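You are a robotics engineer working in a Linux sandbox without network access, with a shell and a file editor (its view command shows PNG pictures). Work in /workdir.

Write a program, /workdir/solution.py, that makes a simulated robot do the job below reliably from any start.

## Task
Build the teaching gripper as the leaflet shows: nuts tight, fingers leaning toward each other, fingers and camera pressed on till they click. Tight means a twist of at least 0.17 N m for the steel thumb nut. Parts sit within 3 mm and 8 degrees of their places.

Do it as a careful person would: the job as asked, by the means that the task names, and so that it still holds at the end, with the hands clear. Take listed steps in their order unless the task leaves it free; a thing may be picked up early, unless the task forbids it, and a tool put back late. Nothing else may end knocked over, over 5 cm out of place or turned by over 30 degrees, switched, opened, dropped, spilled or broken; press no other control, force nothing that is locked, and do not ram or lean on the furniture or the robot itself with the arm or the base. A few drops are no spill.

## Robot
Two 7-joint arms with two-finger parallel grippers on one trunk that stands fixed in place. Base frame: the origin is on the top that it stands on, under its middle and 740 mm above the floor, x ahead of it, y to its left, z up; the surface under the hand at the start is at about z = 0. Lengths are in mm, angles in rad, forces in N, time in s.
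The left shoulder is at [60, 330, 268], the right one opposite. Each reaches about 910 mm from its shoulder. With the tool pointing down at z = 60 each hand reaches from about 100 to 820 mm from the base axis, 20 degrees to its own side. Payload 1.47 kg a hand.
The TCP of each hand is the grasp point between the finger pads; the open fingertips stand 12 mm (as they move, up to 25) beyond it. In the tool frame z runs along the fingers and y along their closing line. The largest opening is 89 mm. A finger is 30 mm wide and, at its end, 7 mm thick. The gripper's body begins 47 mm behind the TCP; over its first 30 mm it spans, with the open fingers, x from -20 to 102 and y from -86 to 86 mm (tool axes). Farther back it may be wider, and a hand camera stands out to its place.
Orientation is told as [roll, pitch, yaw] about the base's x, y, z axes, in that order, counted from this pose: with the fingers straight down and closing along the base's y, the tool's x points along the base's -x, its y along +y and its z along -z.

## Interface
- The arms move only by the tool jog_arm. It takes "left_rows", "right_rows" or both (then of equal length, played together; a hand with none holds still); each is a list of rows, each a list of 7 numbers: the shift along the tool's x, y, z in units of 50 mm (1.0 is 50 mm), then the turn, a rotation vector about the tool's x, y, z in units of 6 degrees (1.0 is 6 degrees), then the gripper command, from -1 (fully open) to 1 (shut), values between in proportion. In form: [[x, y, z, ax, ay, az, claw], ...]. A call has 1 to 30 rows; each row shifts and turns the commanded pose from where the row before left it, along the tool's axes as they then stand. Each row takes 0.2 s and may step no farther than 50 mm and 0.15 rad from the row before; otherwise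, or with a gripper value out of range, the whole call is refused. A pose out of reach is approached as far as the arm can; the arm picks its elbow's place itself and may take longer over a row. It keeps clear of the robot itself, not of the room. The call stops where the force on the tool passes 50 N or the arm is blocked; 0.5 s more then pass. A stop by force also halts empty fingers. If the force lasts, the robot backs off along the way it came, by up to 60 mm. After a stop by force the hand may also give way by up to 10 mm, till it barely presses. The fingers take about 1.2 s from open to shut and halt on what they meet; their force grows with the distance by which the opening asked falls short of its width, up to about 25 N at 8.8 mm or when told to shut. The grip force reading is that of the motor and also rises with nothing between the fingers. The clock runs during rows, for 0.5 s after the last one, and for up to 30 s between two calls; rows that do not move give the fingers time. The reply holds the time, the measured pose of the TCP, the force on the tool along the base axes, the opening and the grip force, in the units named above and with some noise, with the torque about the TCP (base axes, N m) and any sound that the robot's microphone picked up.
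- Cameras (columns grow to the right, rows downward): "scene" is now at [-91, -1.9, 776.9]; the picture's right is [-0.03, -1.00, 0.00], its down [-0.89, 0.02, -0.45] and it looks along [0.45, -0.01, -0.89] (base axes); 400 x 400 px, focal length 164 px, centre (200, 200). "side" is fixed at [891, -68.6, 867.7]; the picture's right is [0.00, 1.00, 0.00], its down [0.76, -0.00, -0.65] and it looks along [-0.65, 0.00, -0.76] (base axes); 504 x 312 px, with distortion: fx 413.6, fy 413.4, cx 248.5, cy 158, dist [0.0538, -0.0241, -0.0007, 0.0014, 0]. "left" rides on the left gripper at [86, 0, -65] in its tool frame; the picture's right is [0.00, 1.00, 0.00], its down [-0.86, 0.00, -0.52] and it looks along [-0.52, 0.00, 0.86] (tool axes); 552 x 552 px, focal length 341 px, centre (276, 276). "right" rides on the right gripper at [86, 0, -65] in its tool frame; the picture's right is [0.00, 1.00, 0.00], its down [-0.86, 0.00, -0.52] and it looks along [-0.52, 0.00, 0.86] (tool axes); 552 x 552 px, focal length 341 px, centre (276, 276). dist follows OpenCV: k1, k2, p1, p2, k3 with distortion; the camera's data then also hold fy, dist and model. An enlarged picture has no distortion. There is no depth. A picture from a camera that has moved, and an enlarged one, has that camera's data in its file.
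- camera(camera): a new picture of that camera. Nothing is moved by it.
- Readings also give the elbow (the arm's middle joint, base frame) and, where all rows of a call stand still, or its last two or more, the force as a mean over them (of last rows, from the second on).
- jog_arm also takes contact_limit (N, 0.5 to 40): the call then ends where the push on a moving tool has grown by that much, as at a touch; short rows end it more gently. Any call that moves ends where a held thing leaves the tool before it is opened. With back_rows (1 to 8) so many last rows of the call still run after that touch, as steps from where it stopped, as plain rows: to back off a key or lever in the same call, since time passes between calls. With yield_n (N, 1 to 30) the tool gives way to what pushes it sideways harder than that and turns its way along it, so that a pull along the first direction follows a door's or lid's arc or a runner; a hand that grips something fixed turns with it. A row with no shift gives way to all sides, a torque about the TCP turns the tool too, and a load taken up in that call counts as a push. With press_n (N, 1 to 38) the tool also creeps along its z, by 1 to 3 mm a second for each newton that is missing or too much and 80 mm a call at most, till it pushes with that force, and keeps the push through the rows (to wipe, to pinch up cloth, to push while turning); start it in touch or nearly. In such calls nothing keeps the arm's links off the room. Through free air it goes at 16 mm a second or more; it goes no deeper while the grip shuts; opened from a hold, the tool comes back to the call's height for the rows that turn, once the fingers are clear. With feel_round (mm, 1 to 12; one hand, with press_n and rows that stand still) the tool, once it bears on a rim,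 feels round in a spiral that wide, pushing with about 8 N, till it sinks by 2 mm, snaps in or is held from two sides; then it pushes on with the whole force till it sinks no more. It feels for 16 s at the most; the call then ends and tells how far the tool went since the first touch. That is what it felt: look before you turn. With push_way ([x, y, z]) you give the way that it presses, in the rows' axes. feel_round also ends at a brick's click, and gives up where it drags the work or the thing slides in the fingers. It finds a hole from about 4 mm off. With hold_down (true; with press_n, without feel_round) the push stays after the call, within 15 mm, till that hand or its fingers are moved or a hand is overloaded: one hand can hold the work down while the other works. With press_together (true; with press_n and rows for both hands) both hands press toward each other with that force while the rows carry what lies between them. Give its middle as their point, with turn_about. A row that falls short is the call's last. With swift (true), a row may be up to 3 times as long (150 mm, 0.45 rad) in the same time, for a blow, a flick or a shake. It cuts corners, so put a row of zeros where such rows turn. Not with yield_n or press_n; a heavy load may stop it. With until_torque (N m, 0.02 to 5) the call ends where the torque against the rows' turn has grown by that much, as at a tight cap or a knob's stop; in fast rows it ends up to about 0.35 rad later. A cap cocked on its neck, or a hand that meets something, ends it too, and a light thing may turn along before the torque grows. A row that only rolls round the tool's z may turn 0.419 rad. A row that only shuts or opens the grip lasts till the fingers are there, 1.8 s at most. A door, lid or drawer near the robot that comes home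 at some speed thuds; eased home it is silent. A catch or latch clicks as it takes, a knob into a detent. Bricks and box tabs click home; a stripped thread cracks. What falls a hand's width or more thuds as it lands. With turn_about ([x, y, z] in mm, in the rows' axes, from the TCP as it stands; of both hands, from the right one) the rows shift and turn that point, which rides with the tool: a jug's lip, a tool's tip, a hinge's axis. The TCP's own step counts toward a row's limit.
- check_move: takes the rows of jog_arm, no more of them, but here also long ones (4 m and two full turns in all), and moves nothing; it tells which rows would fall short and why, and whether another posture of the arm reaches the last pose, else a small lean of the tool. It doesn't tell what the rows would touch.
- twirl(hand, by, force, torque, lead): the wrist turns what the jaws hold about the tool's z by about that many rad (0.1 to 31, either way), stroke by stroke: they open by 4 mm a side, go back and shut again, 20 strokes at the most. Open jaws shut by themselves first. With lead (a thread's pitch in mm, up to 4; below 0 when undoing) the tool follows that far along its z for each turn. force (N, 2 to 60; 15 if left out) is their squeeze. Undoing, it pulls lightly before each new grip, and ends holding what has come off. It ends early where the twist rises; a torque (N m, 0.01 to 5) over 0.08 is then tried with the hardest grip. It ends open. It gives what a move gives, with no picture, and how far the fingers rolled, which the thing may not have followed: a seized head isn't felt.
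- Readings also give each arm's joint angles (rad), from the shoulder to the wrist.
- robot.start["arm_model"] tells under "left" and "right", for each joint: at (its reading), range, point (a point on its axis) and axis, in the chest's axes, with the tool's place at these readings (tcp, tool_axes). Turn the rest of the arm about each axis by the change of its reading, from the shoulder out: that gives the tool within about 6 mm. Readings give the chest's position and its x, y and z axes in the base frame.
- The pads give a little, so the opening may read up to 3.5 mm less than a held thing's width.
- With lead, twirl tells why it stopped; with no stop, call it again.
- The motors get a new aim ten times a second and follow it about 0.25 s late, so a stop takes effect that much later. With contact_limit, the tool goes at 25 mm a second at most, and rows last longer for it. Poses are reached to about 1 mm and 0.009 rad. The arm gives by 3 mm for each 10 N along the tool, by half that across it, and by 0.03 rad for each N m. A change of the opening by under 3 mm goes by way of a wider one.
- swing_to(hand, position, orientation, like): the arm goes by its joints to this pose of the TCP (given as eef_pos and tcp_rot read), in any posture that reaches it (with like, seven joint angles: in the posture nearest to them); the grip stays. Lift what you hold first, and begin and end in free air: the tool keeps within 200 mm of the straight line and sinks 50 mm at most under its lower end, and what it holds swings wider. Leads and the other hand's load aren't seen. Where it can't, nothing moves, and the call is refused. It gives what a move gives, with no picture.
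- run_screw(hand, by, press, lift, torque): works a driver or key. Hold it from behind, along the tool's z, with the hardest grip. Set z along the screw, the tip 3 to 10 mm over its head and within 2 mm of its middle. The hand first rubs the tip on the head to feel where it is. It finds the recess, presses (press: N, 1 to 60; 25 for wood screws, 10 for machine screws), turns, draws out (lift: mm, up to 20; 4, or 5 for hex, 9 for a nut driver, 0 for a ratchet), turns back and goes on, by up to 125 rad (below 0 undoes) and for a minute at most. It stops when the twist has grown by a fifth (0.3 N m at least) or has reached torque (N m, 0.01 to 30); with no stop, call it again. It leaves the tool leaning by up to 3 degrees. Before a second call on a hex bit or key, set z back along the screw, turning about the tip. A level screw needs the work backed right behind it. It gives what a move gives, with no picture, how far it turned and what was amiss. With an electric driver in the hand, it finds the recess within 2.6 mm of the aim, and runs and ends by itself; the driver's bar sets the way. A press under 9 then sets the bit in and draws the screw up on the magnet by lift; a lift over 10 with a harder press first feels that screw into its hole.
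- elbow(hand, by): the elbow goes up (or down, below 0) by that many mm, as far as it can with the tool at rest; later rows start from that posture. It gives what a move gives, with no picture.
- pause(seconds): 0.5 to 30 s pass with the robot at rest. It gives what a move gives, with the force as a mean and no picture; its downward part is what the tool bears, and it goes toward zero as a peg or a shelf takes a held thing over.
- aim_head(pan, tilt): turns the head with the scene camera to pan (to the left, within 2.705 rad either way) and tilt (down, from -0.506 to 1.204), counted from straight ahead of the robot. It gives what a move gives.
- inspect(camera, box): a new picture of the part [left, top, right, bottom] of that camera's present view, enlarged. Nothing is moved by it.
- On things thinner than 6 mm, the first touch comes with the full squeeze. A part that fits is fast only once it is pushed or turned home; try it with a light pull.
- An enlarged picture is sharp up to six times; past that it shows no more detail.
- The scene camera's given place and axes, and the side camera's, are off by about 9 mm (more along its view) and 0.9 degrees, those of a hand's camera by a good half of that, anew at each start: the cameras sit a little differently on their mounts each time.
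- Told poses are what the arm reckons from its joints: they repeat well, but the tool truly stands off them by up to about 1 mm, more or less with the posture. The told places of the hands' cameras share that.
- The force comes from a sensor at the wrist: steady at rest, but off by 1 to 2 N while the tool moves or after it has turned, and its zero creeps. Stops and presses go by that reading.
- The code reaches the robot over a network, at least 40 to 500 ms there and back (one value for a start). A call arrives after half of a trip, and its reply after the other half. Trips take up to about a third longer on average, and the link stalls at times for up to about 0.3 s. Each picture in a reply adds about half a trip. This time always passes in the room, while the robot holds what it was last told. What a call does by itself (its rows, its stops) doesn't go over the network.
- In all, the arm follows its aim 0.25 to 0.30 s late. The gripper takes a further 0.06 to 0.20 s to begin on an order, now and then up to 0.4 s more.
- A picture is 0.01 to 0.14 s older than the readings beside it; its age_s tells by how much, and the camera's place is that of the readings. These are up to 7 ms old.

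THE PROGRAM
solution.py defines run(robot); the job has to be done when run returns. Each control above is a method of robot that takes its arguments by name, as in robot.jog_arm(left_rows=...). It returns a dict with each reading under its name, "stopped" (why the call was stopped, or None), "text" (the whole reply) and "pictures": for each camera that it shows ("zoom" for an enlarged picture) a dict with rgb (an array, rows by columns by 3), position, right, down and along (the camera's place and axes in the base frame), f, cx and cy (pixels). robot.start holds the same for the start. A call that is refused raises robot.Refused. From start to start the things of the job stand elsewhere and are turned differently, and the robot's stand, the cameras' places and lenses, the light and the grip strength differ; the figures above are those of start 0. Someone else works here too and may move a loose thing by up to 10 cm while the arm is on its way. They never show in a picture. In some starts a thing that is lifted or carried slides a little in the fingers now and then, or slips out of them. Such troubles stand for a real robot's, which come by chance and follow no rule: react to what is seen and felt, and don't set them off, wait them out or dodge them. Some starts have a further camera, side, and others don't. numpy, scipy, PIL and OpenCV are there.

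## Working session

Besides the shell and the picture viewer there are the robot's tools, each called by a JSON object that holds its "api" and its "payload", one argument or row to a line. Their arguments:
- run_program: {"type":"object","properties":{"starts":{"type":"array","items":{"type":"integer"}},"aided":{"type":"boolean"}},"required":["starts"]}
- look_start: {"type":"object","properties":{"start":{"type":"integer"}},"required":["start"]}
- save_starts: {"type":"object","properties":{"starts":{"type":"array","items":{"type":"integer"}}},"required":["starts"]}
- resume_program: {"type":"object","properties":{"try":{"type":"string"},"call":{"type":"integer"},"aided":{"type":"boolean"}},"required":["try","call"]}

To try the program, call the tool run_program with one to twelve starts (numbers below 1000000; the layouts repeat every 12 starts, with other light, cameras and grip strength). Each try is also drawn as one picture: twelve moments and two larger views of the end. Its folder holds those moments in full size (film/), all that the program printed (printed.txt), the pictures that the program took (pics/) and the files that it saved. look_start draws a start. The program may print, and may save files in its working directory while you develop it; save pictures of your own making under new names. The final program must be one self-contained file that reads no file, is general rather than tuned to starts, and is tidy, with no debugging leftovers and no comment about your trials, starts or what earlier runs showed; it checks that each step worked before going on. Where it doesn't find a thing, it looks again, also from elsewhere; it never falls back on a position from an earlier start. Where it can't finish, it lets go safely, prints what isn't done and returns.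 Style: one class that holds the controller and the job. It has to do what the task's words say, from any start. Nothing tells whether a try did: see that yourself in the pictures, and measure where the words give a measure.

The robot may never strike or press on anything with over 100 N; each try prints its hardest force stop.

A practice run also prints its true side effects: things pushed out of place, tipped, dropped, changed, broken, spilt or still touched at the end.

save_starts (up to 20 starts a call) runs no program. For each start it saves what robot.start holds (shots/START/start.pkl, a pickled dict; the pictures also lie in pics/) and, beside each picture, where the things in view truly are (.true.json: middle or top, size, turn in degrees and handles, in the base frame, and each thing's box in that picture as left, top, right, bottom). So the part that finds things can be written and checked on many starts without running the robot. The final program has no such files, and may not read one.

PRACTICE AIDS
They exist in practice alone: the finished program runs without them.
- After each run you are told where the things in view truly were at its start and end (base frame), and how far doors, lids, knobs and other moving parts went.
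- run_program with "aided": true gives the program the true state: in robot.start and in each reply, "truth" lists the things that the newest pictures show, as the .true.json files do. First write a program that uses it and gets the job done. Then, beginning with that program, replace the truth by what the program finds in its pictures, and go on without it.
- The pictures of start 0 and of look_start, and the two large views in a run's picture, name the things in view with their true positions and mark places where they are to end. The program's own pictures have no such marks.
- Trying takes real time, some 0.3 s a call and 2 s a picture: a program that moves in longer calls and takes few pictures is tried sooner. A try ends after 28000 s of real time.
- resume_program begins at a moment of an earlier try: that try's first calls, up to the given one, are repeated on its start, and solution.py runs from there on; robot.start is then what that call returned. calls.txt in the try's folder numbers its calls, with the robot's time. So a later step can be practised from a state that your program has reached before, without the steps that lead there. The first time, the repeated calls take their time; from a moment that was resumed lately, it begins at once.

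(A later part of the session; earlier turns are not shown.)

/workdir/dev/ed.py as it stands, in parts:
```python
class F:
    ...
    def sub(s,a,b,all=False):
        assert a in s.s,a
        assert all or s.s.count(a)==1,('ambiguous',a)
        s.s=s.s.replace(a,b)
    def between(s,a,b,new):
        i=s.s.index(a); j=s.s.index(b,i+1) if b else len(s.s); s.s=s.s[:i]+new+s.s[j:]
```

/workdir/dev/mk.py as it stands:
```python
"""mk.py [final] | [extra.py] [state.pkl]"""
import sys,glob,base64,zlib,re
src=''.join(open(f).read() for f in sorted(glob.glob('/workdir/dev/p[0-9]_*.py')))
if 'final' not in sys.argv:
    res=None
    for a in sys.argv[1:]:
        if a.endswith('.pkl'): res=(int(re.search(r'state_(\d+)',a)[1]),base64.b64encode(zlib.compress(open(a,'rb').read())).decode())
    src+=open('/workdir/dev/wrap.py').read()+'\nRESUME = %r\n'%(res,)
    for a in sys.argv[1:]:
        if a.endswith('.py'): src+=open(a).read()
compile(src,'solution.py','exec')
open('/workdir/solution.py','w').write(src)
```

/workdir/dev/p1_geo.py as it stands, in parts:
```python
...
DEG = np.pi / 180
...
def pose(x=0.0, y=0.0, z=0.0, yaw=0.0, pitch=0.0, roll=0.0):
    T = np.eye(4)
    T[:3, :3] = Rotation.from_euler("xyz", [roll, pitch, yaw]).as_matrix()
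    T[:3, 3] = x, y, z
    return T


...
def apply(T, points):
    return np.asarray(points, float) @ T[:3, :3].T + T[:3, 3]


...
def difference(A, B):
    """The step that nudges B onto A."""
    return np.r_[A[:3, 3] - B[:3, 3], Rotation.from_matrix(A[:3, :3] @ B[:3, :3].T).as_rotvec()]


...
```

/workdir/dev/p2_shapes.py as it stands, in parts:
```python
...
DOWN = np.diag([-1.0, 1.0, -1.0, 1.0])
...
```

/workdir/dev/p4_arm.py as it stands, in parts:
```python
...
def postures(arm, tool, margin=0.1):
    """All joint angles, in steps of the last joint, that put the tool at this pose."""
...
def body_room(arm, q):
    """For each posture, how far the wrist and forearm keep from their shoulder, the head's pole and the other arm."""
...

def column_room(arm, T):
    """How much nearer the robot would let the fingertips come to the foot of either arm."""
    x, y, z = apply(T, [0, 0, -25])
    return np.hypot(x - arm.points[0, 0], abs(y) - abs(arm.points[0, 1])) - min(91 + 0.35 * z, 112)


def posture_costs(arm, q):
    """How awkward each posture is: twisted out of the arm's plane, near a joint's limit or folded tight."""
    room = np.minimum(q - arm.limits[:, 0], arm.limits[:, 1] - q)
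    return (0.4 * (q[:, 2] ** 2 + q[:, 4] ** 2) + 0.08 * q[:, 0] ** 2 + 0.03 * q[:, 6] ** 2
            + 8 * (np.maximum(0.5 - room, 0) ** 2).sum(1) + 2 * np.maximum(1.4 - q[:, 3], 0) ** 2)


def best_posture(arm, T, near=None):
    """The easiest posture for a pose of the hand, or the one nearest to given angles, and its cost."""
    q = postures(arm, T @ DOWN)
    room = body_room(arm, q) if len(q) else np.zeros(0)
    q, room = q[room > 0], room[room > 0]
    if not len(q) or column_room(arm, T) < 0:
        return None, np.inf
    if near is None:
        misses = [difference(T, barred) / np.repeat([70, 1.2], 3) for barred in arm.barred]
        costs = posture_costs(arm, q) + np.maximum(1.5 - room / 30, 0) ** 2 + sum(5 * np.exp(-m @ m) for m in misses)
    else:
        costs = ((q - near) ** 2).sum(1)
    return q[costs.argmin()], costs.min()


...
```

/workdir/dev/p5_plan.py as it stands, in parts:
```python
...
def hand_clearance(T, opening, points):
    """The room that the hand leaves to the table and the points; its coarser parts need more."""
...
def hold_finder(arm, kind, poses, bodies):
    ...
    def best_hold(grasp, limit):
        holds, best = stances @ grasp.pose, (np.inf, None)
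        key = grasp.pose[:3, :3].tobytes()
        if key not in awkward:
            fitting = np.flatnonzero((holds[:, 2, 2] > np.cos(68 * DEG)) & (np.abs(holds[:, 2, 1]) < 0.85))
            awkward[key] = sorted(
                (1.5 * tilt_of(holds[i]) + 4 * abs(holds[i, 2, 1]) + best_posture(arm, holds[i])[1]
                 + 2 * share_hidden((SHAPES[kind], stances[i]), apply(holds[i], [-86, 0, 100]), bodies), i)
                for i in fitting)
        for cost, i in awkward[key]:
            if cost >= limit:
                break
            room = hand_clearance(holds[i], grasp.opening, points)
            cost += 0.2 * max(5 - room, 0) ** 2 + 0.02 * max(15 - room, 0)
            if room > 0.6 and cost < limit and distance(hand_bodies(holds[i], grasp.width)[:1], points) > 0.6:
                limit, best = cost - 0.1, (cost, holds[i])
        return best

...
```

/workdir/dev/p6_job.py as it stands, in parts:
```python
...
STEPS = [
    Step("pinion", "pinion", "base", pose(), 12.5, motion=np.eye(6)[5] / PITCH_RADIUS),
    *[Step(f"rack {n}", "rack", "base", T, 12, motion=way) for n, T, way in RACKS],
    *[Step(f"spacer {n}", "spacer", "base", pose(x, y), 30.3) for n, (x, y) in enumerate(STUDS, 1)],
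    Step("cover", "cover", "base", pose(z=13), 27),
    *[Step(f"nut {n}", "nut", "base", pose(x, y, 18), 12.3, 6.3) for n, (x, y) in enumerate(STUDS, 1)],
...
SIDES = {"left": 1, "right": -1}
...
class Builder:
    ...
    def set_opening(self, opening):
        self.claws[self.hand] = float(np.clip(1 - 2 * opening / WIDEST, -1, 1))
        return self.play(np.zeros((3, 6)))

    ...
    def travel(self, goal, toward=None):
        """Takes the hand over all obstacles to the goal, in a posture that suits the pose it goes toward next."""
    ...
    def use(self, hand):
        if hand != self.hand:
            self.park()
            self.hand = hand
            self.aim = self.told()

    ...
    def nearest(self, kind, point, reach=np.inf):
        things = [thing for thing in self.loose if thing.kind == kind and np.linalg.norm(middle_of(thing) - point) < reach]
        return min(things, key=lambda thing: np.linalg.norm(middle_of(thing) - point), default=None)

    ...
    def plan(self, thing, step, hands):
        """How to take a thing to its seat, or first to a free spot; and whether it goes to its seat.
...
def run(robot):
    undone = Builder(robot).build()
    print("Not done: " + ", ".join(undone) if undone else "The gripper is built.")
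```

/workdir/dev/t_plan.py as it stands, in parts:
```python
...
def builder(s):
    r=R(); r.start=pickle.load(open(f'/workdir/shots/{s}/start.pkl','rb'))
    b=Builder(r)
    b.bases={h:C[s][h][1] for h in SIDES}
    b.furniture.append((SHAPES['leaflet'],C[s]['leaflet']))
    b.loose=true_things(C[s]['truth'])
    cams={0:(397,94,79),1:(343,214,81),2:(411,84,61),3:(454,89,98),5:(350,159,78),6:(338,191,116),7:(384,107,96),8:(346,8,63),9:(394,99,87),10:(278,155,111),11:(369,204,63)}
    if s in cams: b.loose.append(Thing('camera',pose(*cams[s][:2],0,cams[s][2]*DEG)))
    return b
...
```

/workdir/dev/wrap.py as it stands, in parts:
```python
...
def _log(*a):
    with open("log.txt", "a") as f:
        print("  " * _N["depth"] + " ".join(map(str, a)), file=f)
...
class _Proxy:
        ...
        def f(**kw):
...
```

```bash
cd /workdir/dev; sed -n 1318,1372p ../runs/014_start19/log.txt | cut -c1-300; echo ======; sed -n 713,750p ../runs/011_start19/log.txt | cut -c1-330; echo =====; grep -n "pick (nut" ../runs/012_start19/log.txt | cut -c1-250
```

```text
    >fetch nut 4 0
      >plan (nut, [148.9 -347.9 -0.2 0.0 0.0 -6.2]) nut 4 {left,right}
      <plan (Plan(5.9 right g[-4.3 0.0 31.3 0.0 -22.0 0.0] w24 pick[152.9 -349.5 31.0 -0.0 -22.0 158.8] place[305.6 95.6 93.7 0.0 -22.0 -135.0]), True) cpu 4
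      >park
        >travel [170.0 710.0 330.0 0.0 0.0 130.0]
          #579 jog_arm left_rows=30 t1827 [169.3, 709.0, 330.5] [ -0.1   0.  130.2] F[0.2, 0.3, 0.2] M[-0.02, 0.03, -0.02] op 35.6 gf 0.1 
          #580 jog_arm left_rows=1 t1828 [169.6, 709.0, 330.4] [ -0.1   0.  130.2] F[0.22, 0.25, 0.22] M[0.0, 0.01, -0.02] op 35.6 gf 0.1 
          #581 elbow by=17.611657011506622 t1829 [169.8, 708.9, 330.2] [ -0.1   0.  130.2] F[0.1, 0.2, 0.0] M[0.0, 0.01, -0.02] op 35.6 gf 0.1 
      >face (nut, [148.9 -347.9 -0.2 0.0 0.0 -6.2]) 214.67 [152.9 -349.5 31.0 -0.0 -22.0 158.8]
        >travel [198.3 -367.1 151.5 -0.0 -22.0 158.8]
          #583 jog_arm right_rows=30 t1836 [198.0, -366.8, 152.1] [  0.  -22.  158.9] F[-0.1, -0.9, 0.2] M[0.11, -0.01, -0.04] op 35.6 gf 0.0 
          #584 jog_arm right_rows=1 t1837 [198.1, -366.8, 152.2] [ -0.1 -22.  158.9] F[-0.43, -0.86, 0.22] M[0.12, -0.07, -0.06] op 35.6 gf 0.1 
      <face True 
      #585 camera camera=right 
      >review view (nut, [148.9 -347.9 -0.2 0.0 0.0 -6.2])
        >note (nut, [150.0 -347.6 -0.3 -0.0 0.0 0.6])
      >plan (nut, [150.0 -347.6 -0.3 -0.0 0.0 0.6]) nut 4 (right)
      <plan (Plan(5.7 right g[-3.7 0.0 32.5 0.0 -30.0 0.0] w24 pick[153.7 -348.5 32.2 0.0 -30.0 165.6] place[307.0 95.4 95.6 0.0 -29.9 -150.0]), True) cpu 3
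      >pick (nut, [150.0 -347.6 -0.3 -0.0 0.0 0.6]) Plan(5.7 right g[-3.7 0.0 32.5 0.0 -30.0 0.0] w24 pick[153.7 -348.5 32.2 0.0 -30.0 165.6] place[307.0 95.4 95.6 0.0 -29.9 -150.0]) view
        #586 jog_arm right_rows=3 t1843 [198.1, -366.9, 152.1] [ -0.1 -22.  158.9] F[-0.5, -0.94, 0.26] M[0.13, -0.09, -0.06] op 34.1 gf 0.1 
        >travel [180.3 -355.3 79.8 0.0 -30.0 165.6] [153.7 -348.5 32.2 0.0 -30.0 165.6]
          #587 SHORT of {'right_rows': 28} right hand would fall short: row 28 (row 28: the arm would meet the robot's body; short by 26.0 mm and 0.0 rad; no clear posture reaches the last pose from here)
          #588 SHORT of {'right_rows': 29} right hand would fall short: row 29 (row 29: the arm would meet the robot's body; short by 26.0 mm and 0.0 rad; no clear posture reaches the last pose from here)
          #590 jog_arm right_rows=12 t1847 [197.8, -366.8, 360.2] [  0.  -22.  158.8] F[-0.7, -0.6, -0.5] M[0.1, -0.07, -0.05] op 34.1 gf 0.0 
          #591 swing_to like=[0.85, -1.46, -1.55, 2.97, -1.11, 1.78, 0.95] t1850 [180.8, -355.2, 360.1] [  0.1 -30.2 165.4] F[-0.4, -0.7, 0.1] M[0.08, -0.04, -0.06] op 34.1 gf 0.1 
          #592 SHORT of {'right_rows': 3} right hand would fall short: row 3 (row 3: the arm would meet the robot's body; short by 25.0 mm and 0.0 rad; no clear posture reaches the last pose from here)
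        <travel False 
      <pick False 
    <fetch None cpu 9
    >fetch nut 4 0
      >plan (nut, [150.0 -347.6 -0.3 -0.0 0.0 0.6]) nut 4 {left,right}
      <plan (Plan(6.1 left g[-3.7 0.0 32.5 0.0 -30.0 0.0] w24 pick[153.6 -346.6 32.2 0.0 -30.0 -164.4] place[307.0 91.7 95.6 -0.1 -30.0 150.0]), True) cpu 6
      >park
        >travel [169.8 -710.0 330.0 0.0 0.0 -130.0]
          #594 jog_arm right_rows=30 t1863 [169.9, -710.2, 329.9] [   0.1    0.  -129.9] F[-0.2, 0.1, 0.0] M[-0.01, -0.03, -0.01] op 34.1 gf 0.0 
          #595 jog_arm right_rows=1 t1864 [170.1, -710.1, 329.9] [   0.1   -0.1 -129.9] F[-0.26, -0.12, -0.13] M[0.01, -0.01, -0.01] op 34.1 gf 0.1 
          #596 elbow by=297.74925268113776 t1866 [170.4, -710.1, 329.8] [   0.1    0.3 -129.9] F[-0.4, -0.6, 0.2] M[0.09, -0.05, -0.02] op 34.1 gf 0.1 
      >face (nut, [150.0 -347.6 -0.3 -0.0 0.0 0.6]) 214.67 [153.6 -346.6 32.2 0.0 -30.0 -164.4]
        >travel [216.3 -329.1 144.7 0.0 -30.0 -164.4]
          #598 jog_arm left_rows=30 t1873 [610.8, 215.3, 295.0] [  2.6  -0.8 162. ] F[-0.1, 0.4, -0.2] M[-0.05, -0.03, -0.03] op 35.6 gf 0.1 
          #599 jog_arm left_rows=28 t1880 [212.5, -328.6, 145.7] [   0.   -30.1 -164.8] F[0.8, 1.2, 0.6] M[-0.11, 0.06, 0.06] op 35.6 gf 0.0 
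      <face True 
      #600 camera camera=left 
      >review view (nut, [150.0 -347.6 -0.3 -0.0 0.0 0.6])
        >note (nut, [148.3 -348.0 -0.1 -0.0 0.0 0.2])
      >plan (nut, [148.3 -348.0 -0.1 -0.0 0.0 0.2]) nut 4 (left)
      <plan (Plan(6.2 left g[-3.7 0.0 32.5 0.0 -30.0 0.0] w24 pick[151.9 -347.0 32.4 0.0 -30.0 -164.8] place[305.8 90.7 94.9 -0.0 -30.0 150.1]), True) 
      >pick (nut, [148.3 -348.0 -0.1 -0.0 0.0 0.2]) Plan(6.2 left g[-3.7 0.0 32.5 0.0 -30.0 0.0] w24 pick[151.9 -347.0 32.4 0.0 -30.0 -164.8] place[305.8 90.7 94.9 -0.0 -30.0 150.1]) view
        #601 jog_arm left_rows=3 t1884 [212.5, -328.7, 145.7] [   0.1  -30.1 -164.8] F[0.58, 1.04, 0.57] M[-0.08, 0.03, 0.05] op 38.7 gf 1.4 
        >travel [178.5 -339.8 80.0 0.0 -30.0 -164.8] [151.9 -347.0 32.4 0.0 -30.0 -164.8]
          #602 SHORT of {'left_rows': 6} left hand would fall short: row 6 (row 6: the arm would meet the robot's body; short by 47.0 mm and 0.0 rad; no clear posture reaches the last pose from here)
        <travel False 
      <pick False 
    <fetch None cpu 9
    >fetch nut 4 0
======
  >fetch nut 3
    >plan (nut, [149.7 -347.8 -0.0 0.0 0.0 -2.0]) nut 3 {left,right}
    <plan (Plan(5.6 right g[-7.2 0.0 30.5 0.0 -30.0 0.0] w24 pick[156.9 -348.1 30.4 -0.0 -30.0 178.0] place[363.1 98.5 93.9 0.1 -29.9 -135.2]), True) cpu 5
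  <fetch None cpu 5
  >fetch nut 3
    >plan (nut, [149.7 -347.8 -0.0 0.0 0.0 -2.0]) nut 3 {left,right}
    <plan (Plan(5.8 left g[-7.2 0.0 30.5 0.0 -30.0 0.0] w24 pick[156.7 -346.2 30.4 -0.0 -30.0 -167.0] place[363.1 98.5 93.9 0.1 -29.9 -135.2]), True) cpu 4
    >park
      >travel [169.8 -660.0 330.0 0.0 0.0 -130.0]
        #271 swing_to like=[-0.91, -0.46, -0.26, 2.17, -0.12, 1.42, -2.0] t895 [170.0, -660.4, 330.1] [   0.1    0.1 -130.1] F[0.2, 0.2, 0.0] M[-0.03, 0.03, 0.0] op 36.3 gf 0.0 
  <fetch None cpu 5
  >fetch nut 3
    >plan (nut, [149.7 -347.8 -0.0 0.0 0.0 -2.0]) nut 3 {left,right}
    <plan (Plan(5.8 right g[9.9 0.0 29.5 0.0 60.0 0.0] w24 pick[159.3 -345.6 29.5 0.0 60.0 13.0] place[351.8 84.1 92.3 0.0 60.0 -120.0]), True) cpu 4
    >park
  <fetch None cpu 5
  >fetch nut 3
    >plan (nut, [149.7 -347.8 -0.0 0.0 0.0 -2.0]) nut 3 {left,right}
    <plan (Plan(7.2 left g[9.9 0.0 29.5 0.0 60.0 0.0] w24 pick[158.4 -343.2 29.5 0.0 60.0 28.0] place[366.6 98.4 93.0 -0.1 59.9 29.8]), True) cpu 5
    >park
  <fetch None cpu 5
  >fetch nut 3
    >plan (nut, [149.7 -347.8 -0.0 0.0 0.0 -2.0]) nut 3 {left,right}
    <plan (Plan(7.5 right g[9.9 0.0 29.5 0.0 60.0 0.0] w24 pick[154.3 -356.5 29.5 -0.0 60.0 -62.0] place[351.8 84.1 92.3 0.0 60.0 -120.0]), True) cpu 4
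    >park
  <fetch None cpu 4
  >fetch nut 3
    >plan (nut, [149.7 -347.8 -0.0 0.0 0.0 -2.0]) nut 3 {left,right}
    <plan (Plan(8.6 right g[-7.2 0.0 30.5 0.0 -30.0 0.0] w24 pick[153.1 -354.2 30.4 0.0 -30.0 118.0] place[363.1 98.5 93.9 0.1 -29.9 -135.2]), True) cpu 3
  <fetch None cpu 3
  >fetch nut 3
    >plan (nut, [149.7 -347.8 -0.0 0.0 0.0 -2.0]) nut 3 {left,right}
    <plan (Plan(10.7 left g[-7.2 0.0 30.5 0.0 -30.0 0.0] w24 pick[156.0 -344.5 30.4 -0.0 -30.0 -152.0] place[363.1 98.5 93.9 0.1 -29.9 -135.2]), True) cpu 5
    >park
  <fetch None cpu 5
<do_step False cpu 31
>do_step nut 4
  >fetch nut 4
=====
```

```bash
cd /workdir/dev; cat x_chk.py | head -40; cat t_bound.py | head -40; ls ../runs/014_start19/state_05*; grep -h "robot's body" ../runs/01[24]*/log.txt | wc -l
```

```text
def MAIN(b):
    b.use("right"); b.park(); b.use("left")
    out=[]
    def chk(tag,*goals):
        rows,T=[],b.aim
        for g in goals:
            m=difference(g,T); ax=(T@DOWN)[:3,:3]
            rows.append([*map(float,np.r_[m[:3]@ax/50,m[3:]@ax/(6*DEG)]),b.claws[b.hand]]); T=g
        try: r=b.robot._r.check_move(**{b.hand+"_rows":rows}); t=r["text"]
        except b.robot.Refused as e: t="REF "+str(e); r={}
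        _log("CHK",tag,_show(goals[-1]),t.replace("\n"," | "), list(r) if not out else ""); out.append(1)
    b.set_opening(30)
    for yaw in (0,45,90,135,180,-90):
        if not b.travel(pose(330,0,200,yaw*DEG)): continue
        for pitch in (0,-20):
            P=lambda x,y,z=30: pose(x,y,z,yaw*DEG,pitch*DEG)
            chk("pole",P(300,0),P(0,0))
            chk("colx",P(360,-330),P(60,-330))
            chk("cold",P(272,-118),P(60,-330))
            chk("own",P(360,330),P(60,330))
from lib import *
import re
o=pickle.load(open('/workdir/runs/013_start17/bound.pkl','rb'))
st=pickle.load(open(sorted(glob.glob('/workdir/runs/012_start17/state_*.pkl'))[2],'rb'))
arms={h:Arm(*[x if not isinstance(x,tuple) else [] for x in a[2]]) for h,a in st['arms'].items()}
arm=arms['left']
fur=[(POLE, pose())] + [(COLUMN, pose(*a.points[0, :2])) for a in arms.values()]
pts=skin_of(fur)
rows=[]
for k,A,B,t in o:
    m=re.match(r'left hand would fall short: row 2 \(row 2: the arm would meet (.*?); short by (\S+) mm',t)
    if not m: continue
    T=B.copy(); T[:3,3]+=float(m[2])*unit(A[:3,3]-B[:3,3])
    q=postures(arm,T@DOWN)
    if not len(q): continue
    q=q[posture_costs(arm,q).argmin()]
    rows.append((k,T,q,body_room(arm,q)[0],hand_clearance(raised(T,0),16,pts) if T[2,3]>40 else distance(hand_bodies(T,16)+[(HAND_CAMERA,T)],pts),m[1],'no clear' in t))
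if __name__=='__main__':
  for k in range(3):
    print('--',k,sum(r[0]==k for r in rows))
    for r in sorted([r for r in rows if r[0]==k],key=lambda r:-min(r[3],r[4]))[::2]: print(show(r[1]).round(0),'room %.0f hand %.0f'%(r[3],r[4]),r[5][4:9],r[6])
../runs/014_start19/state_0538.pkl
../runs/014_start19/state_0577.pkl
37
```

```bash
cd /workdir/dev; cat > x_col.py <<'E'

def MAIN(b):
    out=[]
    def ok(*goals):
        rows,T=[],b.aim
        for g in goals:
            m=difference(g,T); ax=(T@DOWN)[:3,:3]
            rows.append([*map(float,np.r_[m[:3]@ax/50,m[3:]@ax/(6*DEG)]),b.claws[b.hand]]); T=g
        r=b.robot._r.check_move(**{b.hand+"_rows":rows})
        return b.hand+" hand would fall short" not in r, r["text"]
    for hand,yaws in (("left",(180,90,0,-90)),("right",(180,-135,-90,-45,0,90))):
        b.use(hand); b.set_opening(34)
        c=b.arms["right"].points[0]
        for yaw in yaws:
            if not b.travel(pose(280,-375,160,yaw*DEG)): continue
            for pitch,roll in ((0,0),(-22,0),(22,0),(-45,0),(45,0),(-65,0),(65,0),(0,25),(0,-25)):
                P=lambda r,z=30: pose(c[0]+r*.98,c[1]-r*.199,z,yaw*DEG,pitch*DEG,roll*DEG)
                if P(0)[0,2]<-0.15: continue
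                good,t=ok(P(220),P(170))
                if not good: _log("COL",hand,yaw,pitch,roll,"far",t[:120]); continue
                lo,hi=74,170; why=""
                for _ in range(6):
                    g,t=ok(P(220),P(170),P((lo+hi)/2))
                    if g: hi=(lo+hi)/2
                    else: lo=(lo+hi)/2; why=t
                T=P(hi); tip=apply(T,[0,0,-25]); q=best_posture(b.arms[hand],T)[0]
                _log("COL",hand,yaw,pitch,roll,"r %.0f tip r %.0f z %.0f"%(hi,np.hypot(*(tip-c)[:2]),tip[2]),"model %.0f"%column_room(b.arms[hand],T),"body %.0f"%max(body_room(b.arms[hand],postures(b.arms[hand],T@DOWN)),default=-99) if len(postures(b.arms[hand],T@DOWN)) else "noik",why[36:130])
    print(c)
E
python mk.py x_col.py ../runs/014_start19/state_0577.pkl
```

```text
(no output)
```

{"api": "resume_program", "payload": {
  "try": "014_start19",
  "call": 577,
  "aided": true
}}

```text
start 19: the program ran to its end; ended at 1895 s after 246 calls; force stops 0; side effects: none; picture: runs/015_start19/film.png
truly, at the start (base frame, mm): brass pinion middle [241.0, 160.0, 6.0], turned -89.0 degrees; toothed rack middle [157.0, 198.0, 20.0], turned -82.0 degrees; toothed rack middle [340.0, 264.0, 20.0], turned -103.0 degrees; spacer middle [130.0, -119.0, 7.0], turned -86.0 degrees; spacer middle [334.0, -241.0, 7.0], turned -101.0 degrees; spacer middle [283.0, -149.0, 7.0], turned -84.0 degrees; spacer middle [195.0, -148.0, 7.0], turned -98.0 degrees; slotted cover middle [413.0, -252.0, 19.0], turned -93.0 degrees; rubber tip middle [225.0, -56.0, 12.0], turned -93.0 degrees; rubber tip middle [261.0, 11.0, 12.0], turned -94.0 degrees; steel thumb nut middle [141.0, -192.0, 8.0], turned -82.0 degrees; steel thumb nut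 middle [149.0, -348.0, 8.0], turned -75.0 degrees; steel thumb nut middle [270.0, -282.0, 8.0], turned -105.0 degrees; steel thumb nut middle [193.0, -280.0, 8.0], turned -54.0 degrees; gripper finger middle [465.0, 61.0, 34.0], turned -111.0 degrees; gripper finger middle [450.0, 198.0, 34.0], turned -79.0 degrees
truly, at the end (base frame, mm): brass pinion middle [330.0, 0.0, 51.0], turned 168.0 degrees; toothed rack middle [317.0, -14.0, 65.0], turned -90.0 degrees; toothed rack middle [343.0, 14.0, 65.0], turned 90.0 degrees; spacer middle [357.0, -94.0, 51.0], turned -87.0 degrees; spacer middle [303.0, 93.0, 51.0], turned 38.0 degrees; spacer middle [303.0, -92.0, 51.0], turned -1.0 degrees; spacer middle [357.0, 94.0, 51.0], turned -112.0 degrees; slotted cover middle [331.0, 0.0, 60.0], turned -90.0 degrees; rubber tip middle [225.0, -56.0, 12.0], turned -93.0 degrees; rubber tip middle [261.0, 11.0, 12.0], turned -94.0 degrees; steel thumb nut middle [357.0, 93.0, 71.0], turned -180.0 degrees; steel thumb nut middle [149.0, -348.0, 8.0], turned -75.0 degrees; steel thumb nut middle [303.0, -93.0, 71.0], turned -144.0 degrees; steel thumb nut middle [357.0, -93.0, 71.0], turned -137.0 degrees; gripper finger middle [465.0, 61.0, 34.0], turned -111.0 degrees; gripper finger middle [450.0, 198.0, 34.0], turned -79.0 degrees
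[  59.83 -330.01  268.  ]
undone: None
built 11 t 1890.3 calls 599 cpu 3
```

```bash
cd /workdir/runs; grep -h COL 015*/log.txt | cut -c1-150
```

```text
COL right 180 0 0 far right hand would fall short: row 2 (row 2: joint 4 at its end (1 is at the shoulder); short by 10.0 mm and 0.0 rad; anot
COL right 180 -22 0 r 102 tip r 93 z 7 model -0 body 67 row 3: the arm would meet the robot's body; short by 22.0 mm and 0.0 rad; no clear posture rea
COL right 180 -45 0 r 104 tip r 87 z 12 model -9 body 145 row 3: the arm would meet the robot's body; short by 4.0 mm and 0.0 rad; no clear posture re
COL right 180 -65 0 r 114 tip r 92 z 19 model -5 body 182 row 3: the arm would meet the robot's body; short by 5.0 mm and 0.0 rad; no clear posture re
COL right 180 0 25 r 164 tip r 166 z 7 model 73 body 52 row 3: the arm would meet the robot's body; short by 7.0 mm and 0.0 rad; another posture of th
COL right 180 0 -25 r 122 tip r 120 z 7 model 27 body 50 row 3: the arm would meet the robot's body; short by 5.0 mm and 0.0 rad; another posture of t
COL right -135 0 0 far right hand would fall short: row 2 (row 2: joint 4 at its end (1 is at the shoulder); short by 10.0 mm and 0.0 rad; anot
COL right -135 -22 0 r 119 tip r 114 z 7 model 21 body 60 row 3: the arm would meet the robot's body; short by 4.0 mm and 0.0 rad; no clear posture re
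COL right -135 -45 0 r 113 tip r 104 z 12 model 9 body 133 row 3: the arm would meet the robot's body; short by 5.0 mm and 0.0 rad; no clear posture r
COL right -135 -65 0 r 118 tip r 107 z 19 model 9 body 169 row 3: the arm would meet the robot's body; short by 3.0 mm and 0.0 rad; no clear posture r
COL right -135 0 -25 r 116 tip r 107 z 7 model 14 body 84 row 3: the arm would meet the robot's body; short by 3.0 mm and 0.0 rad; no clear posture re
COL right -90 0 0 far right hand would fall short: row 2 (row 2: joint 4 at its end (1 is at the shoulder); short by 10.0 mm and 0.0 rad; anot
COL right -90 -22 0 r 168 tip r 171 z 7 model 77 body 51 row 3: the arm would meet the robot's body; short by 3.0 mm and 0.0 rad; another posture of t
COL right -90 22 0 r 140 tip r 138 z 7 model 45 body 57 row 3: the arm would meet the robot's body; short by 4.0 mm and 0.0 rad; no clear posture reac
COL right -90 -45 0 r 155 tip r 159 z 12 model 64 body 92 row 3: the arm would meet the robot's body; short by 3.0 mm and 0.0 rad; no clear posture re
COL right -90 45 0 r 128 tip r 126 z 12 model 30 body 116 row 3: the arm would meet the robot's body; short by 4.0 mm and 0.0 rad; no clear posture re
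COL right -90 -65 0 r 155 tip r 161 z 19 model 63 body 136 row 3: the arm would meet the robot's body; short by 3.0 mm and 0.0 rad; no clear posture r
COL right -90 65 0 r 116 tip r 114 z 19 model 16 body 154 row 3: the arm would meet the robot's body; short by 4.0 mm and 0.0 rad; no clear posture re
COL right -90 0 -25 r 120 tip r 110 z 7 model 17 body 96 row 3: the arm would meet the robot's body; short by 3.0 mm and 0.0 rad; no clear posture rea
COL right -45 0 0 far right hand would fall short: row 2 (row 2: joint 4 at its end (1 is at the shoulder); short by 10.0 mm and 0.0 rad; anot
COL right -45 22 0 r 130 tip r 122 z 7 model 28 body 86 row 3: the arm would meet the robot's body; short by 4.0 mm and 0.0 rad; no clear posture reac
COL right -45 45 0 r 110 tip r 96 z 12 model 0 body 143 row 3: the arm would meet the robot's body; short by 4.0 mm and 0.0 rad; no clear posture reac
COL right -45 65 0 r 119 tip r 101 z 19 model 3 body 180 row 3: the arm would meet the robot's body; short by 4.0 mm and 0.0 rad; no clear posture rea
COL right -45 0 -25 r 118 tip r 112 z 7 model 18 body 69 row 3: joint 4 at its end (1 is at the shoulder); short by 6.0 mm and 0.0 rad; no clear postu
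COL right 0 0 0 far right hand would fall short: row 2 (row 2: the arm would meet the robot's body; short by 36.0 mm and 0.0 rad; no clear p
COL right 0 22 0 r 144 tip r 135 z 7 model 42 body 108 row 3: the arm would meet the robot's body; short by 6.0 mm and 0.0 rad; no clear posture reac
COL right 0 45 0 r 104 tip r 87 z 12 model -9 body 145 row 3: the arm would meet the robot's body; short by 4.0 mm and 0.0 rad; no clear posture reac
COL right 0 65 0 r 114 tip r 92 z 19 model -5 body 182 row 3: the arm would meet the robot's body; short by 4.0 mm and 0.0 rad; no clear posture reac
COL right 0 0 25 r 156 tip r 155 z 7 model 61 body 79 row 3: the arm would meet the robot's body; short by 8.0 mm and 0.0 rad; no clear posture reac
COL right 0 0 -25 far right hand would fall short: row 1, 2 (row 1: the arm would meet the robot's body; short by 53.0 mm and 0.175 rad; no cl
COL right 90 0 0 far right hand would fall short: row 2 (row 2: joint 4 at its end (1 is at the shoulder); short by 10.0 mm and 0.0 rad; anot
COL right 90 -22 0 r 140 tip r 138 z 7 model 45 body 57 row 3: the arm would meet the robot's body; short by 4.0 mm and 0.0 rad; no clear posture reac
COL right 90 22 0 r 168 tip r 171 z 7 model 77 body 51 row 3: the arm would meet the robot's body; short by 3.0 mm and 0.0 rad; another posture of th
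COL right 90 -45 0 r 126 tip r 124 z 12 model 29 body 115 row 3: the arm would meet the robot's body; short by 4.0 mm and 0.0 rad; no clear posture re
COL right 90 45 0 r 155 tip r 159 z 12 model 64 body 92 row 3: the arm would meet the robot's body; short by 4.0 mm and 0.0 rad; no clear posture reac
COL right 90 -65 0 r 116 tip r 114 z 19 model 16 body 154 row 3: the arm would meet the robot's body; short by 3.0 mm and 0.0 rad; no clear posture re
COL right 90 65 0 r 155 tip r 161 z 19 model 63 body 137 row 3: the arm would meet the robot's body; short by 3.0 mm and 0.0 rad; no clear posture rea
COL right 90 0 25 r 120 tip r 110 z 7 model 17 body 96 row 3: the arm would meet the robot's body; short by 3.0 mm and 0.0 rad; no clear posture reac
```

```bash
cd /workdir/dev; python - <<'E'
from ed import F
with F('p4_arm.py') as f:
    f.between('def column_room','def posture_costs','''def column_room(arm, T):
    """How much nearer the robot would let the fingertips, links and camera come to the foot of either arm."""
    x, y, z = apply(T, [[0, 0, -25], [0, 33, 60], [0, -33, 60], [-63, 0, 65]]).T
    return (np.hypot(x - arm.points[0, 0], abs(y) - abs(arm.points[0, 1])) - np.minimum(91 + 0.35 * z, 112)).min()


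''')
    f.sub('if not len(q) or column_room(arm, T) < 0:','if not len(q):')
with F('p5_plan.py') as f:
    f.sub('room = hand_clearance(holds[i], grasp.opening, points)','room = min(hand_clearance(holds[i], grasp.opening, points), column_room(arm, holds[i]))')
E
cat ed.py; grep -n "def posture_costs" p4_arm.py; sed -i "s/SHAPES\['leaflet'\]/SHAPES['easel']/" t_plan.py; (python t_plan.py 7 0 1 2 3 4 > a.txt 2>&1 &); python t_plan.py 5 6 8 9 10 11 > b.txt 2>&1; sleep 20; cat a.txt b.txt
```

```text
class F:
    def __init__(s,f): s.f=f; s.s=open('/workdir/dev/'+f).read()
    def __enter__(s): return s
    def __exit__(s,t,*a):
        if t is None: open('/workdir/dev/'+s.f,'w').write(s.s)
    def sub(s,a,b,all=False):
        assert a in s.s,a
        assert all or s.s.count(a)==1,('ambiguous',a)
        s.s=s.s.replace(a,b)
    def between(s,a,b,new):
        i=s.s.index(a); j=s.s.index(b,i+1) if b else len(s.s); s.s=s.s[:i]+new+s.s[j:]
89:def posture_costs(arm, q):
Still running in the background as job /tmp/bash_jobs.1000/254337fa507a (pid 5015).
```

```bash
cd /workdir/dev; sleep 20; cat a.txt b.txt; pgrep -f t_plan
```

```text
layout 7 17
  spacer 1  [ 130. -119.] True left cost 3.4 grasp 0.5 16 26 [28.  0.  0. 94.] [ -0.   0. 120.] 5.8s
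  spacer 2  [ 334. -241.] True right cost 3.3 grasp 1.0 16 26 [  28.    0.    0. -146.] [  0.   0. -90.] 8.1s
  spacer 3  [ 283. -149.] True left cost 3.5 grasp 1.0 16 26 [ 28.   0.   0. 111.] [-0. -0. 90.] 15.3s
  spacer 4  [ 195. -148.] True left cost 3.3 grasp 0.5 16 26 [28.  0.  0. 97.] [ -0.   0. 150.] 6.8s
  nut 1     [ 141. -192.] True right cost 3.9 grasp 0.5 24.4 34.4 [  30.    0.  -22. -127.] [ -0. -22. 150.] 7.3s
  nut 2     [ 270. -282.] True right cost 2.9 grasp 0.5 24.4 34.4 [  31.    0.  -15. -165.] [ -0. -15. 165.] 5.3s
  nut 3     [ 193. -280.] True right cost 3.8 grasp 0.7 24.4 34.4 [  30.    0.  -30. -159.] [   0.  -30. -135.] 6.0s
  nut 4     [ 149. -348.] True right cost 6.9 grasp 1.3 24.4 34.4 [ 30.   0. -15. 165.] [  0. -15. -90.] 9.3s
  camera    [384. 107.] True left cost 5.2 grasp 1.7 24 34 [  30.    0.    0. -174.] [-0. -0. 90.] 12.0s
layout 0 17
  spacer 1  [219. -90.] True left cost 2.8 grasp 0.5 16 26 [ 28.   0.   0. 108.] [ -0.  -0. 120.] 6.7s
  spacer 2  [ 120. -188.] True left cost 5.5 grasp 1.2 16 26 [  30.    0.  -15. -117.] [ -0. -15.  90.] 11.3s
  spacer 3  [ 207. -229.] True left cost 4.8 grasp 1.2 16 26 [30.  0. 15. 51.] [-0. 15. 90.] 15.5s
  spacer 4  [ 397. -123.] True right cost 2.6 grasp 0.5 16 26 [  28.    0.    0. -179.] [  0.   0. -60.] 7.0s
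  nut 1     [ 187. -294.] True right cost 4.2 grasp 0.9 24.4 34.4 [  32.    0.  -30. -137.] [  -0.  -30. -150.] 6.0s
  nut 2     [ 194. -372.] True right cost 3.9 grasp 0.9 24.4 34.4 [ 32.   0. -30. 165.] [  -0.  -30. -150.] 5.9s
  nut 4     [ 275. -332.] True right cost 2.9 grasp 0.5 24.4 34.4 [  31.    0.  -15. -177.] [  -0.  -15. -135.] 5.2s
  tip 2     [263.  14.] True left cost 4.2 grasp 0.6 17 27 [ 34.   0. -22.  27.] [ -0. -22. 180.] 8.2s
layout 1 17
  pinion    [279. 158.] True left cost 2.4 grasp 0.5 39.2 49.2 [26.  0.  0. 64.] [ -0.   0. 154.] 5.1s
  spacer 1  [100. -42.] True left cost 3.4 grasp 0.5 16 26 [28.  0.  0. 85.] [ -0.   0. 119.] 9.4s
  spacer 2  [ 219. -187.] True right cost 4.4 grasp 1.2 16 26 [  30.    0.  -15. -167.] [  0. -15. -76.] 18.5s
  spacer 3  [ 174. -150.] True left cost 4.5 grasp 1.0 16 26 [ 28.   0.   0. 103.] [-0. -0. 89.] 16.1s
  spacer 4  [ 294. -217.] True left cost 3.1 grasp 0.5 16 26 [ 28.   0.   0. 116.] [ -0.   0. 134.] 7.5s
  nut 2     [ 180. -257.] True right cost 3.9 grasp 0.9 24.4 34.4 [  32.    0.  -30. -148.] [   0.  -30. -151.] 6.2s
layout 2 17
  spacer 1  [ 118. -107.] True left cost 3.0 grasp 0.5 16 26 [ 28.   0.   0. 108.] [ -0.   0. 135.] 5.5s
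  spacer 2  [ 271. -131.] True right cost 3.3 grasp 1.0 16 26 [ 28.   0.   0. -84.] [  0.   0. -90.] 11.6s
  spacer 3  [ 215. -146.] True left cost 3.4 grasp 1.0 16 26 [ 28.   0.   0. 107.] [-0. -0. 90.] 11.0s
  spacer 4  [ 235. -181.] True left cost 3.9 grasp 0.8 16 26 [ 28.   0.   0. 106.] [ -0.   0. 120.] 10.8s
  nut 1     [ 213. -317.] True right cost 4.2 grasp 0.7 24.4 34.4 [  30.    0.  -30. -166.] [ -0. -30. 135.] 6.0s
  finger 2  [313. 117.] True left cost 4.2 grasp 1.9 20 30 [ 54.   0.   0. -86.] [-0. -0. 90.] 7.4s
  camera    [411.  84.] True left cost 4.5 grasp 0.8 42 52 [29.  0. 30. 61.] [ 0. 30.  0.] 6.7s
layout 3 17
  pinion    [354. 125.] True left cost 4.2 grasp 0.5 39.2 49.2 [ 26.   0.   0. -93.] [ -0.   0. 154.] 15.0s
  spacer 1  [ 316. -244.] True left cost 3.2 grasp 0.5 16 26 [ 28.   0.   0. 108.] [ -0.   0. 120.] 7.2s
  spacer 2  [ 176. -126.] True left cost 3.7 grasp 1.0 16 26 [ 28.   0.   0. 105.] [  0.   0. -90.] 10.8s
  spacer 3  [157. -48.] True left cost 3.1 grasp 1.0 16 26 [28.  0.  0. 93.] [-0. -0. 90.] 6.7s
  nut 2     [ 237. -267.] True left cost 3.6 grasp 0.5 24.4 34.4 [ 31.   0. -15. 178.] [ -0. -15. 150.] 5.3s
  nut 3     [ 277. -326.] True right cost 2.8 grasp 0.5 24.4 34.4 [  31.    0.  -15. -178.] [   0.  -15. -150.] 5.9s
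layout 4 17
  spacer 1  [ 161. -172.] True left cost 4.5 grasp 1.1 16 26 [  30.    0.  -15. -153.] [ -0. -15. 135.] 10.5s
  spacer 2  [ 85. -94.] True left cost 4.1 grasp 1.0 16 26 [28.  0.  0. 58.] [  0.   0. -90.] 11.9s
  spacer 3  [ 269. -262.] True right cost 4.1 grasp 1.2 16 26 [  30.    0.  -15. -157.] [  0. -15. -90.] 11.3s
  spacer 4  [390. -38.] True right cost 8.3 grasp 1.9 16 21 [ 29.   0. -22. 134.] [  0. -22. -45.] 91.5s
  nut 3     [ 199. -287.] True right cost 3.8 grasp 0.7 24.4 34.4 [  30.    0.  -30. -164.] [   0.  -30. -135.] 5.9s
  nut 4     [ 140. -239.] True right cost 4.3 grasp 0.9 24.4 34.4 [  32.    0.  -30. -137.] [   0.  -30. -150.] 5.6s
layout 5 17
  spacer 1  [ 322. -229.] True right cost 2.9 grasp 0.5 16 26 [  28.    0.    0. -171.] [ -0.   0. 150.] 7.1s
  spacer 2  [ 258. -231.] True right cost 4.2 grasp 1.5 16 26 [  32.    0.  -15. -151.] [   0.  -15. -105.] 16.5s
  spacer 3  [ 237. -149.] True left cost 3.4 grasp 1.0 16 26 [ 28.   0.   0. 108.] [-0.  0. 90.] 12.0s
  spacer 4  [ 276. -165.] True left cost 3.0 grasp 0.5 16 26 [ 28.   0.   0. 107.] [ -0.   0. 135.] 6.3s
  nut 1     [ 157. -240.] True right cost 4.2 grasp 0.7 24.4 34.4 [  30.    0.  -30. -144.] [ -0. -30. 135.] 5.5s
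  nut 2     [ 194. -374.] True right cost 3.9 grasp 0.9 24.4 34.4 [ 32.   0. -30. 147.] [   0.  -30. -150.] 6.3s
layout 6 17
  spacer 1  [125. -85.] True left cost 2.8 grasp 0.5 16 26 [28.  0.  0. 74.] [ -0.   0. 120.] 6.1s
  spacer 2  [ 224. -178.] True left cost 4.2 grasp 1.0 16 26 [ 28.   0.   0. 110.] [  0.   0. -90.] 18.0s
  spacer 3  [ 264. -187.] True left cost 3.5 grasp 1.0 16 26 [ 28.   0.   0. 109.] [-0. -0. 90.] 11.8s
  spacer 4  [ 286. -114.] True left cost 3.4 grasp 1.0 16 26 [28.  0.  0. 58.] [ -0.   0. 135.] 15.7s
  nut 1     [ 326. -166.] True right cost 2.0 grasp 0.1 24.4 34.4 [  28.    0.    0. -148.] [   0.    0. -150.] 5.2s
  nut 2     [ 284. -316.] True right cost 2.9 grasp 0.5 24.4 34.4 [  31.    0.  -15. -176.] [   0.  -15. -165.] 5.1s
  nut 3     [ 124. -159.] True right cost 3.8 grasp 0.5 24.4 34.4 [  30.    0.  -22. -111.] [   0.  -22. -150.] 6.7s
  nut 4     [ 140. -211.] True right cost 4.0 grasp 0.9 24.4 34.4 [  32.    0.  -30. -118.] [   0.  -30. -150.] 6.4s
layout 8 17
  pinion    [295.  75.] True left cost 4.2 grasp 1.3 39.2 49.2 [  29.    0.  -15. -101.] [  0. -15. 154.] 19.2s
  spacer 1  [ 164. -202.] True left cost 4.8 grasp 1.2 16 26 [30.  0. 15. 51.] [ -0.  15. -30.] 15.5s
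  spacer 2  [ 280. -234.] True left cost 3.7 grasp 1.0 16 26 [ 28.   0.   0. 112.] [ 0.  0. 90.] 11.8s
  spacer 3  [ 109. -126.] True right cost 4.3 grasp 1.2 16 26 [  30.    0.  -15. -102.] [ -0. -15. -90.] 15.1s
  spacer 4  [ 159. -266.] True right cost 5.7 grasp 1.3 16 26 [  31.    0.  -30. -152.] [ -0. -30. -90.] 10.2s
  camera    [346.   8.] True left cost 7.5 grasp 2.3 24 34 [ 35.   0.   0. 153.] [ 0.  0. 90.] 17.9s
layout 9 17
  spacer 1  [117. -92.] True left cost 2.9 grasp 0.5 16 26 [28.  0.  0. 84.] [ -0.   0. 120.] 5.4s
  spacer 2  [ 185. -147.] True left cost 4.3 grasp 1.0 16 26 [ 28.   0.   0. 103.] [  0.   0. -90.] 13.7s
  spacer 3  [163. -43.] True left cost 3.2 grasp 1.0 16 26 [28.  0.  0. 94.] [-0. -0. 90.] 10.3s
  spacer 4  [ 386. -174.] True right cost 2.6 grasp 0.5 16 26 [  28.    0.    0. -159.] [  0.  -0. -60.] 5.5s
  nut 3     [ 204. -296.] True right cost 3.8 grasp 0.7 24.4 34.4 [  30.    0.  -30. -170.] [   0.  -30. -135.] 5.7s
  nut 4     [ 191. -343.] True right cost 4.1 grasp 0.9 24.4 34.4 [ 32.   0. -30. 178.] [   0.  -30. -135.] 6.2s
layout 10 17
  pinion    [161. 143.] True right cost 3.6 grasp 0.5 39.2 49.2 [  26.    0.    0. -101.] [ -0.   0. 154.] 5.9s
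  spacer 1  [ 219. -189.] True left cost 4.2 grasp 0.5 16 26 [ 28.   0.   0. 102.] [ -0.   0. 120.] 11.7s
  spacer 2  [ 255. -227.] True right cost 4.2 grasp 1.2 16 26 [  30.    0.  -15. -157.] [   0.  -15. -105.] 11.6s
  spacer 3  [392. -80.] True left cost 4.9 grasp 1.2 16 26 [ 30.   0.  15. -20.] [-0. 15. 90.] 40.4s
  spacer 4  [ 352. -116.] True right cost 5.5 grasp 1.2 16 26 [28.  0.  0. 94.] [   0.    0. -105.] 43.6s
  nut 4     [ 160. -353.] True right cost 5.9 grasp 0.5 24.4 34.4 [ 30.   0. -22. 160.] [  0. -22. -60.] 5.6s
layout 11 17
  spacer 1  [ 177. -144.] True left cost 3.6 grasp 0.5 16 26 [ 28.   0.   0. 103.] [ -0.   0. 120.] 7.5s
  spacer 2  [196. -47.] True left cost 3.4 grasp 1.0 16 26 [ 28.   0.   0. 107.] [  0.  -0. -90.] 13.6s
  spacer 3  [ 381. -231.] True right cost 3.1 grasp 1.0 16 26 [  28.    0.    0. -160.] [-0.  0. 90.] 9.5s
  spacer 4  [ 274. -127.] True left cost 2.9 grasp 0.5 16 26 [28.  0.  0. 73.] [ -0.   0. 150.] 8.4s
  tip 2     [310. 120.] True left cost 4.4 grasp 1.2 23 33 [ 30.   0. -15. -72.] [ -0. -15.  90.] 7.9s
```

```bash
cd /workdir/dev; cat > t.py <<'E'
from t_plan import *
import cProfile,pstats
b=builder(10)
for s in STEPS[:5]: b.built[s.name]=s
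th=b.nearest('spacer',np.array([392,-80,5]))
cProfile.run("r=b.plan(th,STEPS[5],SIDES)","/tmp/p")
pstats.Stats("/tmp/p").sort_stats("cumtime").print_stats(14)
E
python t.py | tail -22 | cut -c1-130
```

```text
         10929740 function calls (10784012 primitive calls) in 35.810 seconds

   Ordered by: cumulative time
   List reduced from 209 to 14 due to restriction <14>

   ncalls  tottime  percall  cumtime  percall filename:lineno(function)
        1    0.000    0.000   35.811   35.811 {built-in method builtins.exec}
        1    0.000    0.000   35.810   35.810 <string>:1(<module>)
        1    0.000    0.000   35.810   35.810 /workdir/dev/p6_job.py:451(plan)
        1    0.024    0.024   35.806   35.806 /workdir/dev/p5_plan.py:83(plan_move)
     3445    0.190    0.000   35.495    0.010 /workdir/dev/p5_plan.py:62(best_hold)
    47132    0.144    0.000   26.716    0.001 /workdir/dev/p5_plan.py:29(hand_clearance)
    34933   12.477    0.000   24.836    0.001 /workdir/dev/p1_geo.py:155(distance)
   972548    8.763    0.000    8.763    0.000 {method 'reduce' of 'numpy.ufunc' objects}
145911/183    0.059    0.000    7.518    0.041 {built-in method builtins.sorted}
     1162    0.011    0.000    7.516    0.006 /workdir/dev/p5_plan.py:67(<genexpr>)
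    37145    0.038    0.000    5.530    0.000 {method 'all' of 'numpy.ndarray' objects}
   284175    5.019    0.000    5.168    0.000 /workdir/dev/p1_geo.py:31(apply)
     1104    0.004    0.000    4.438    0.004 /workdir/dev/p3_vis.py:278(share_hidden)
```

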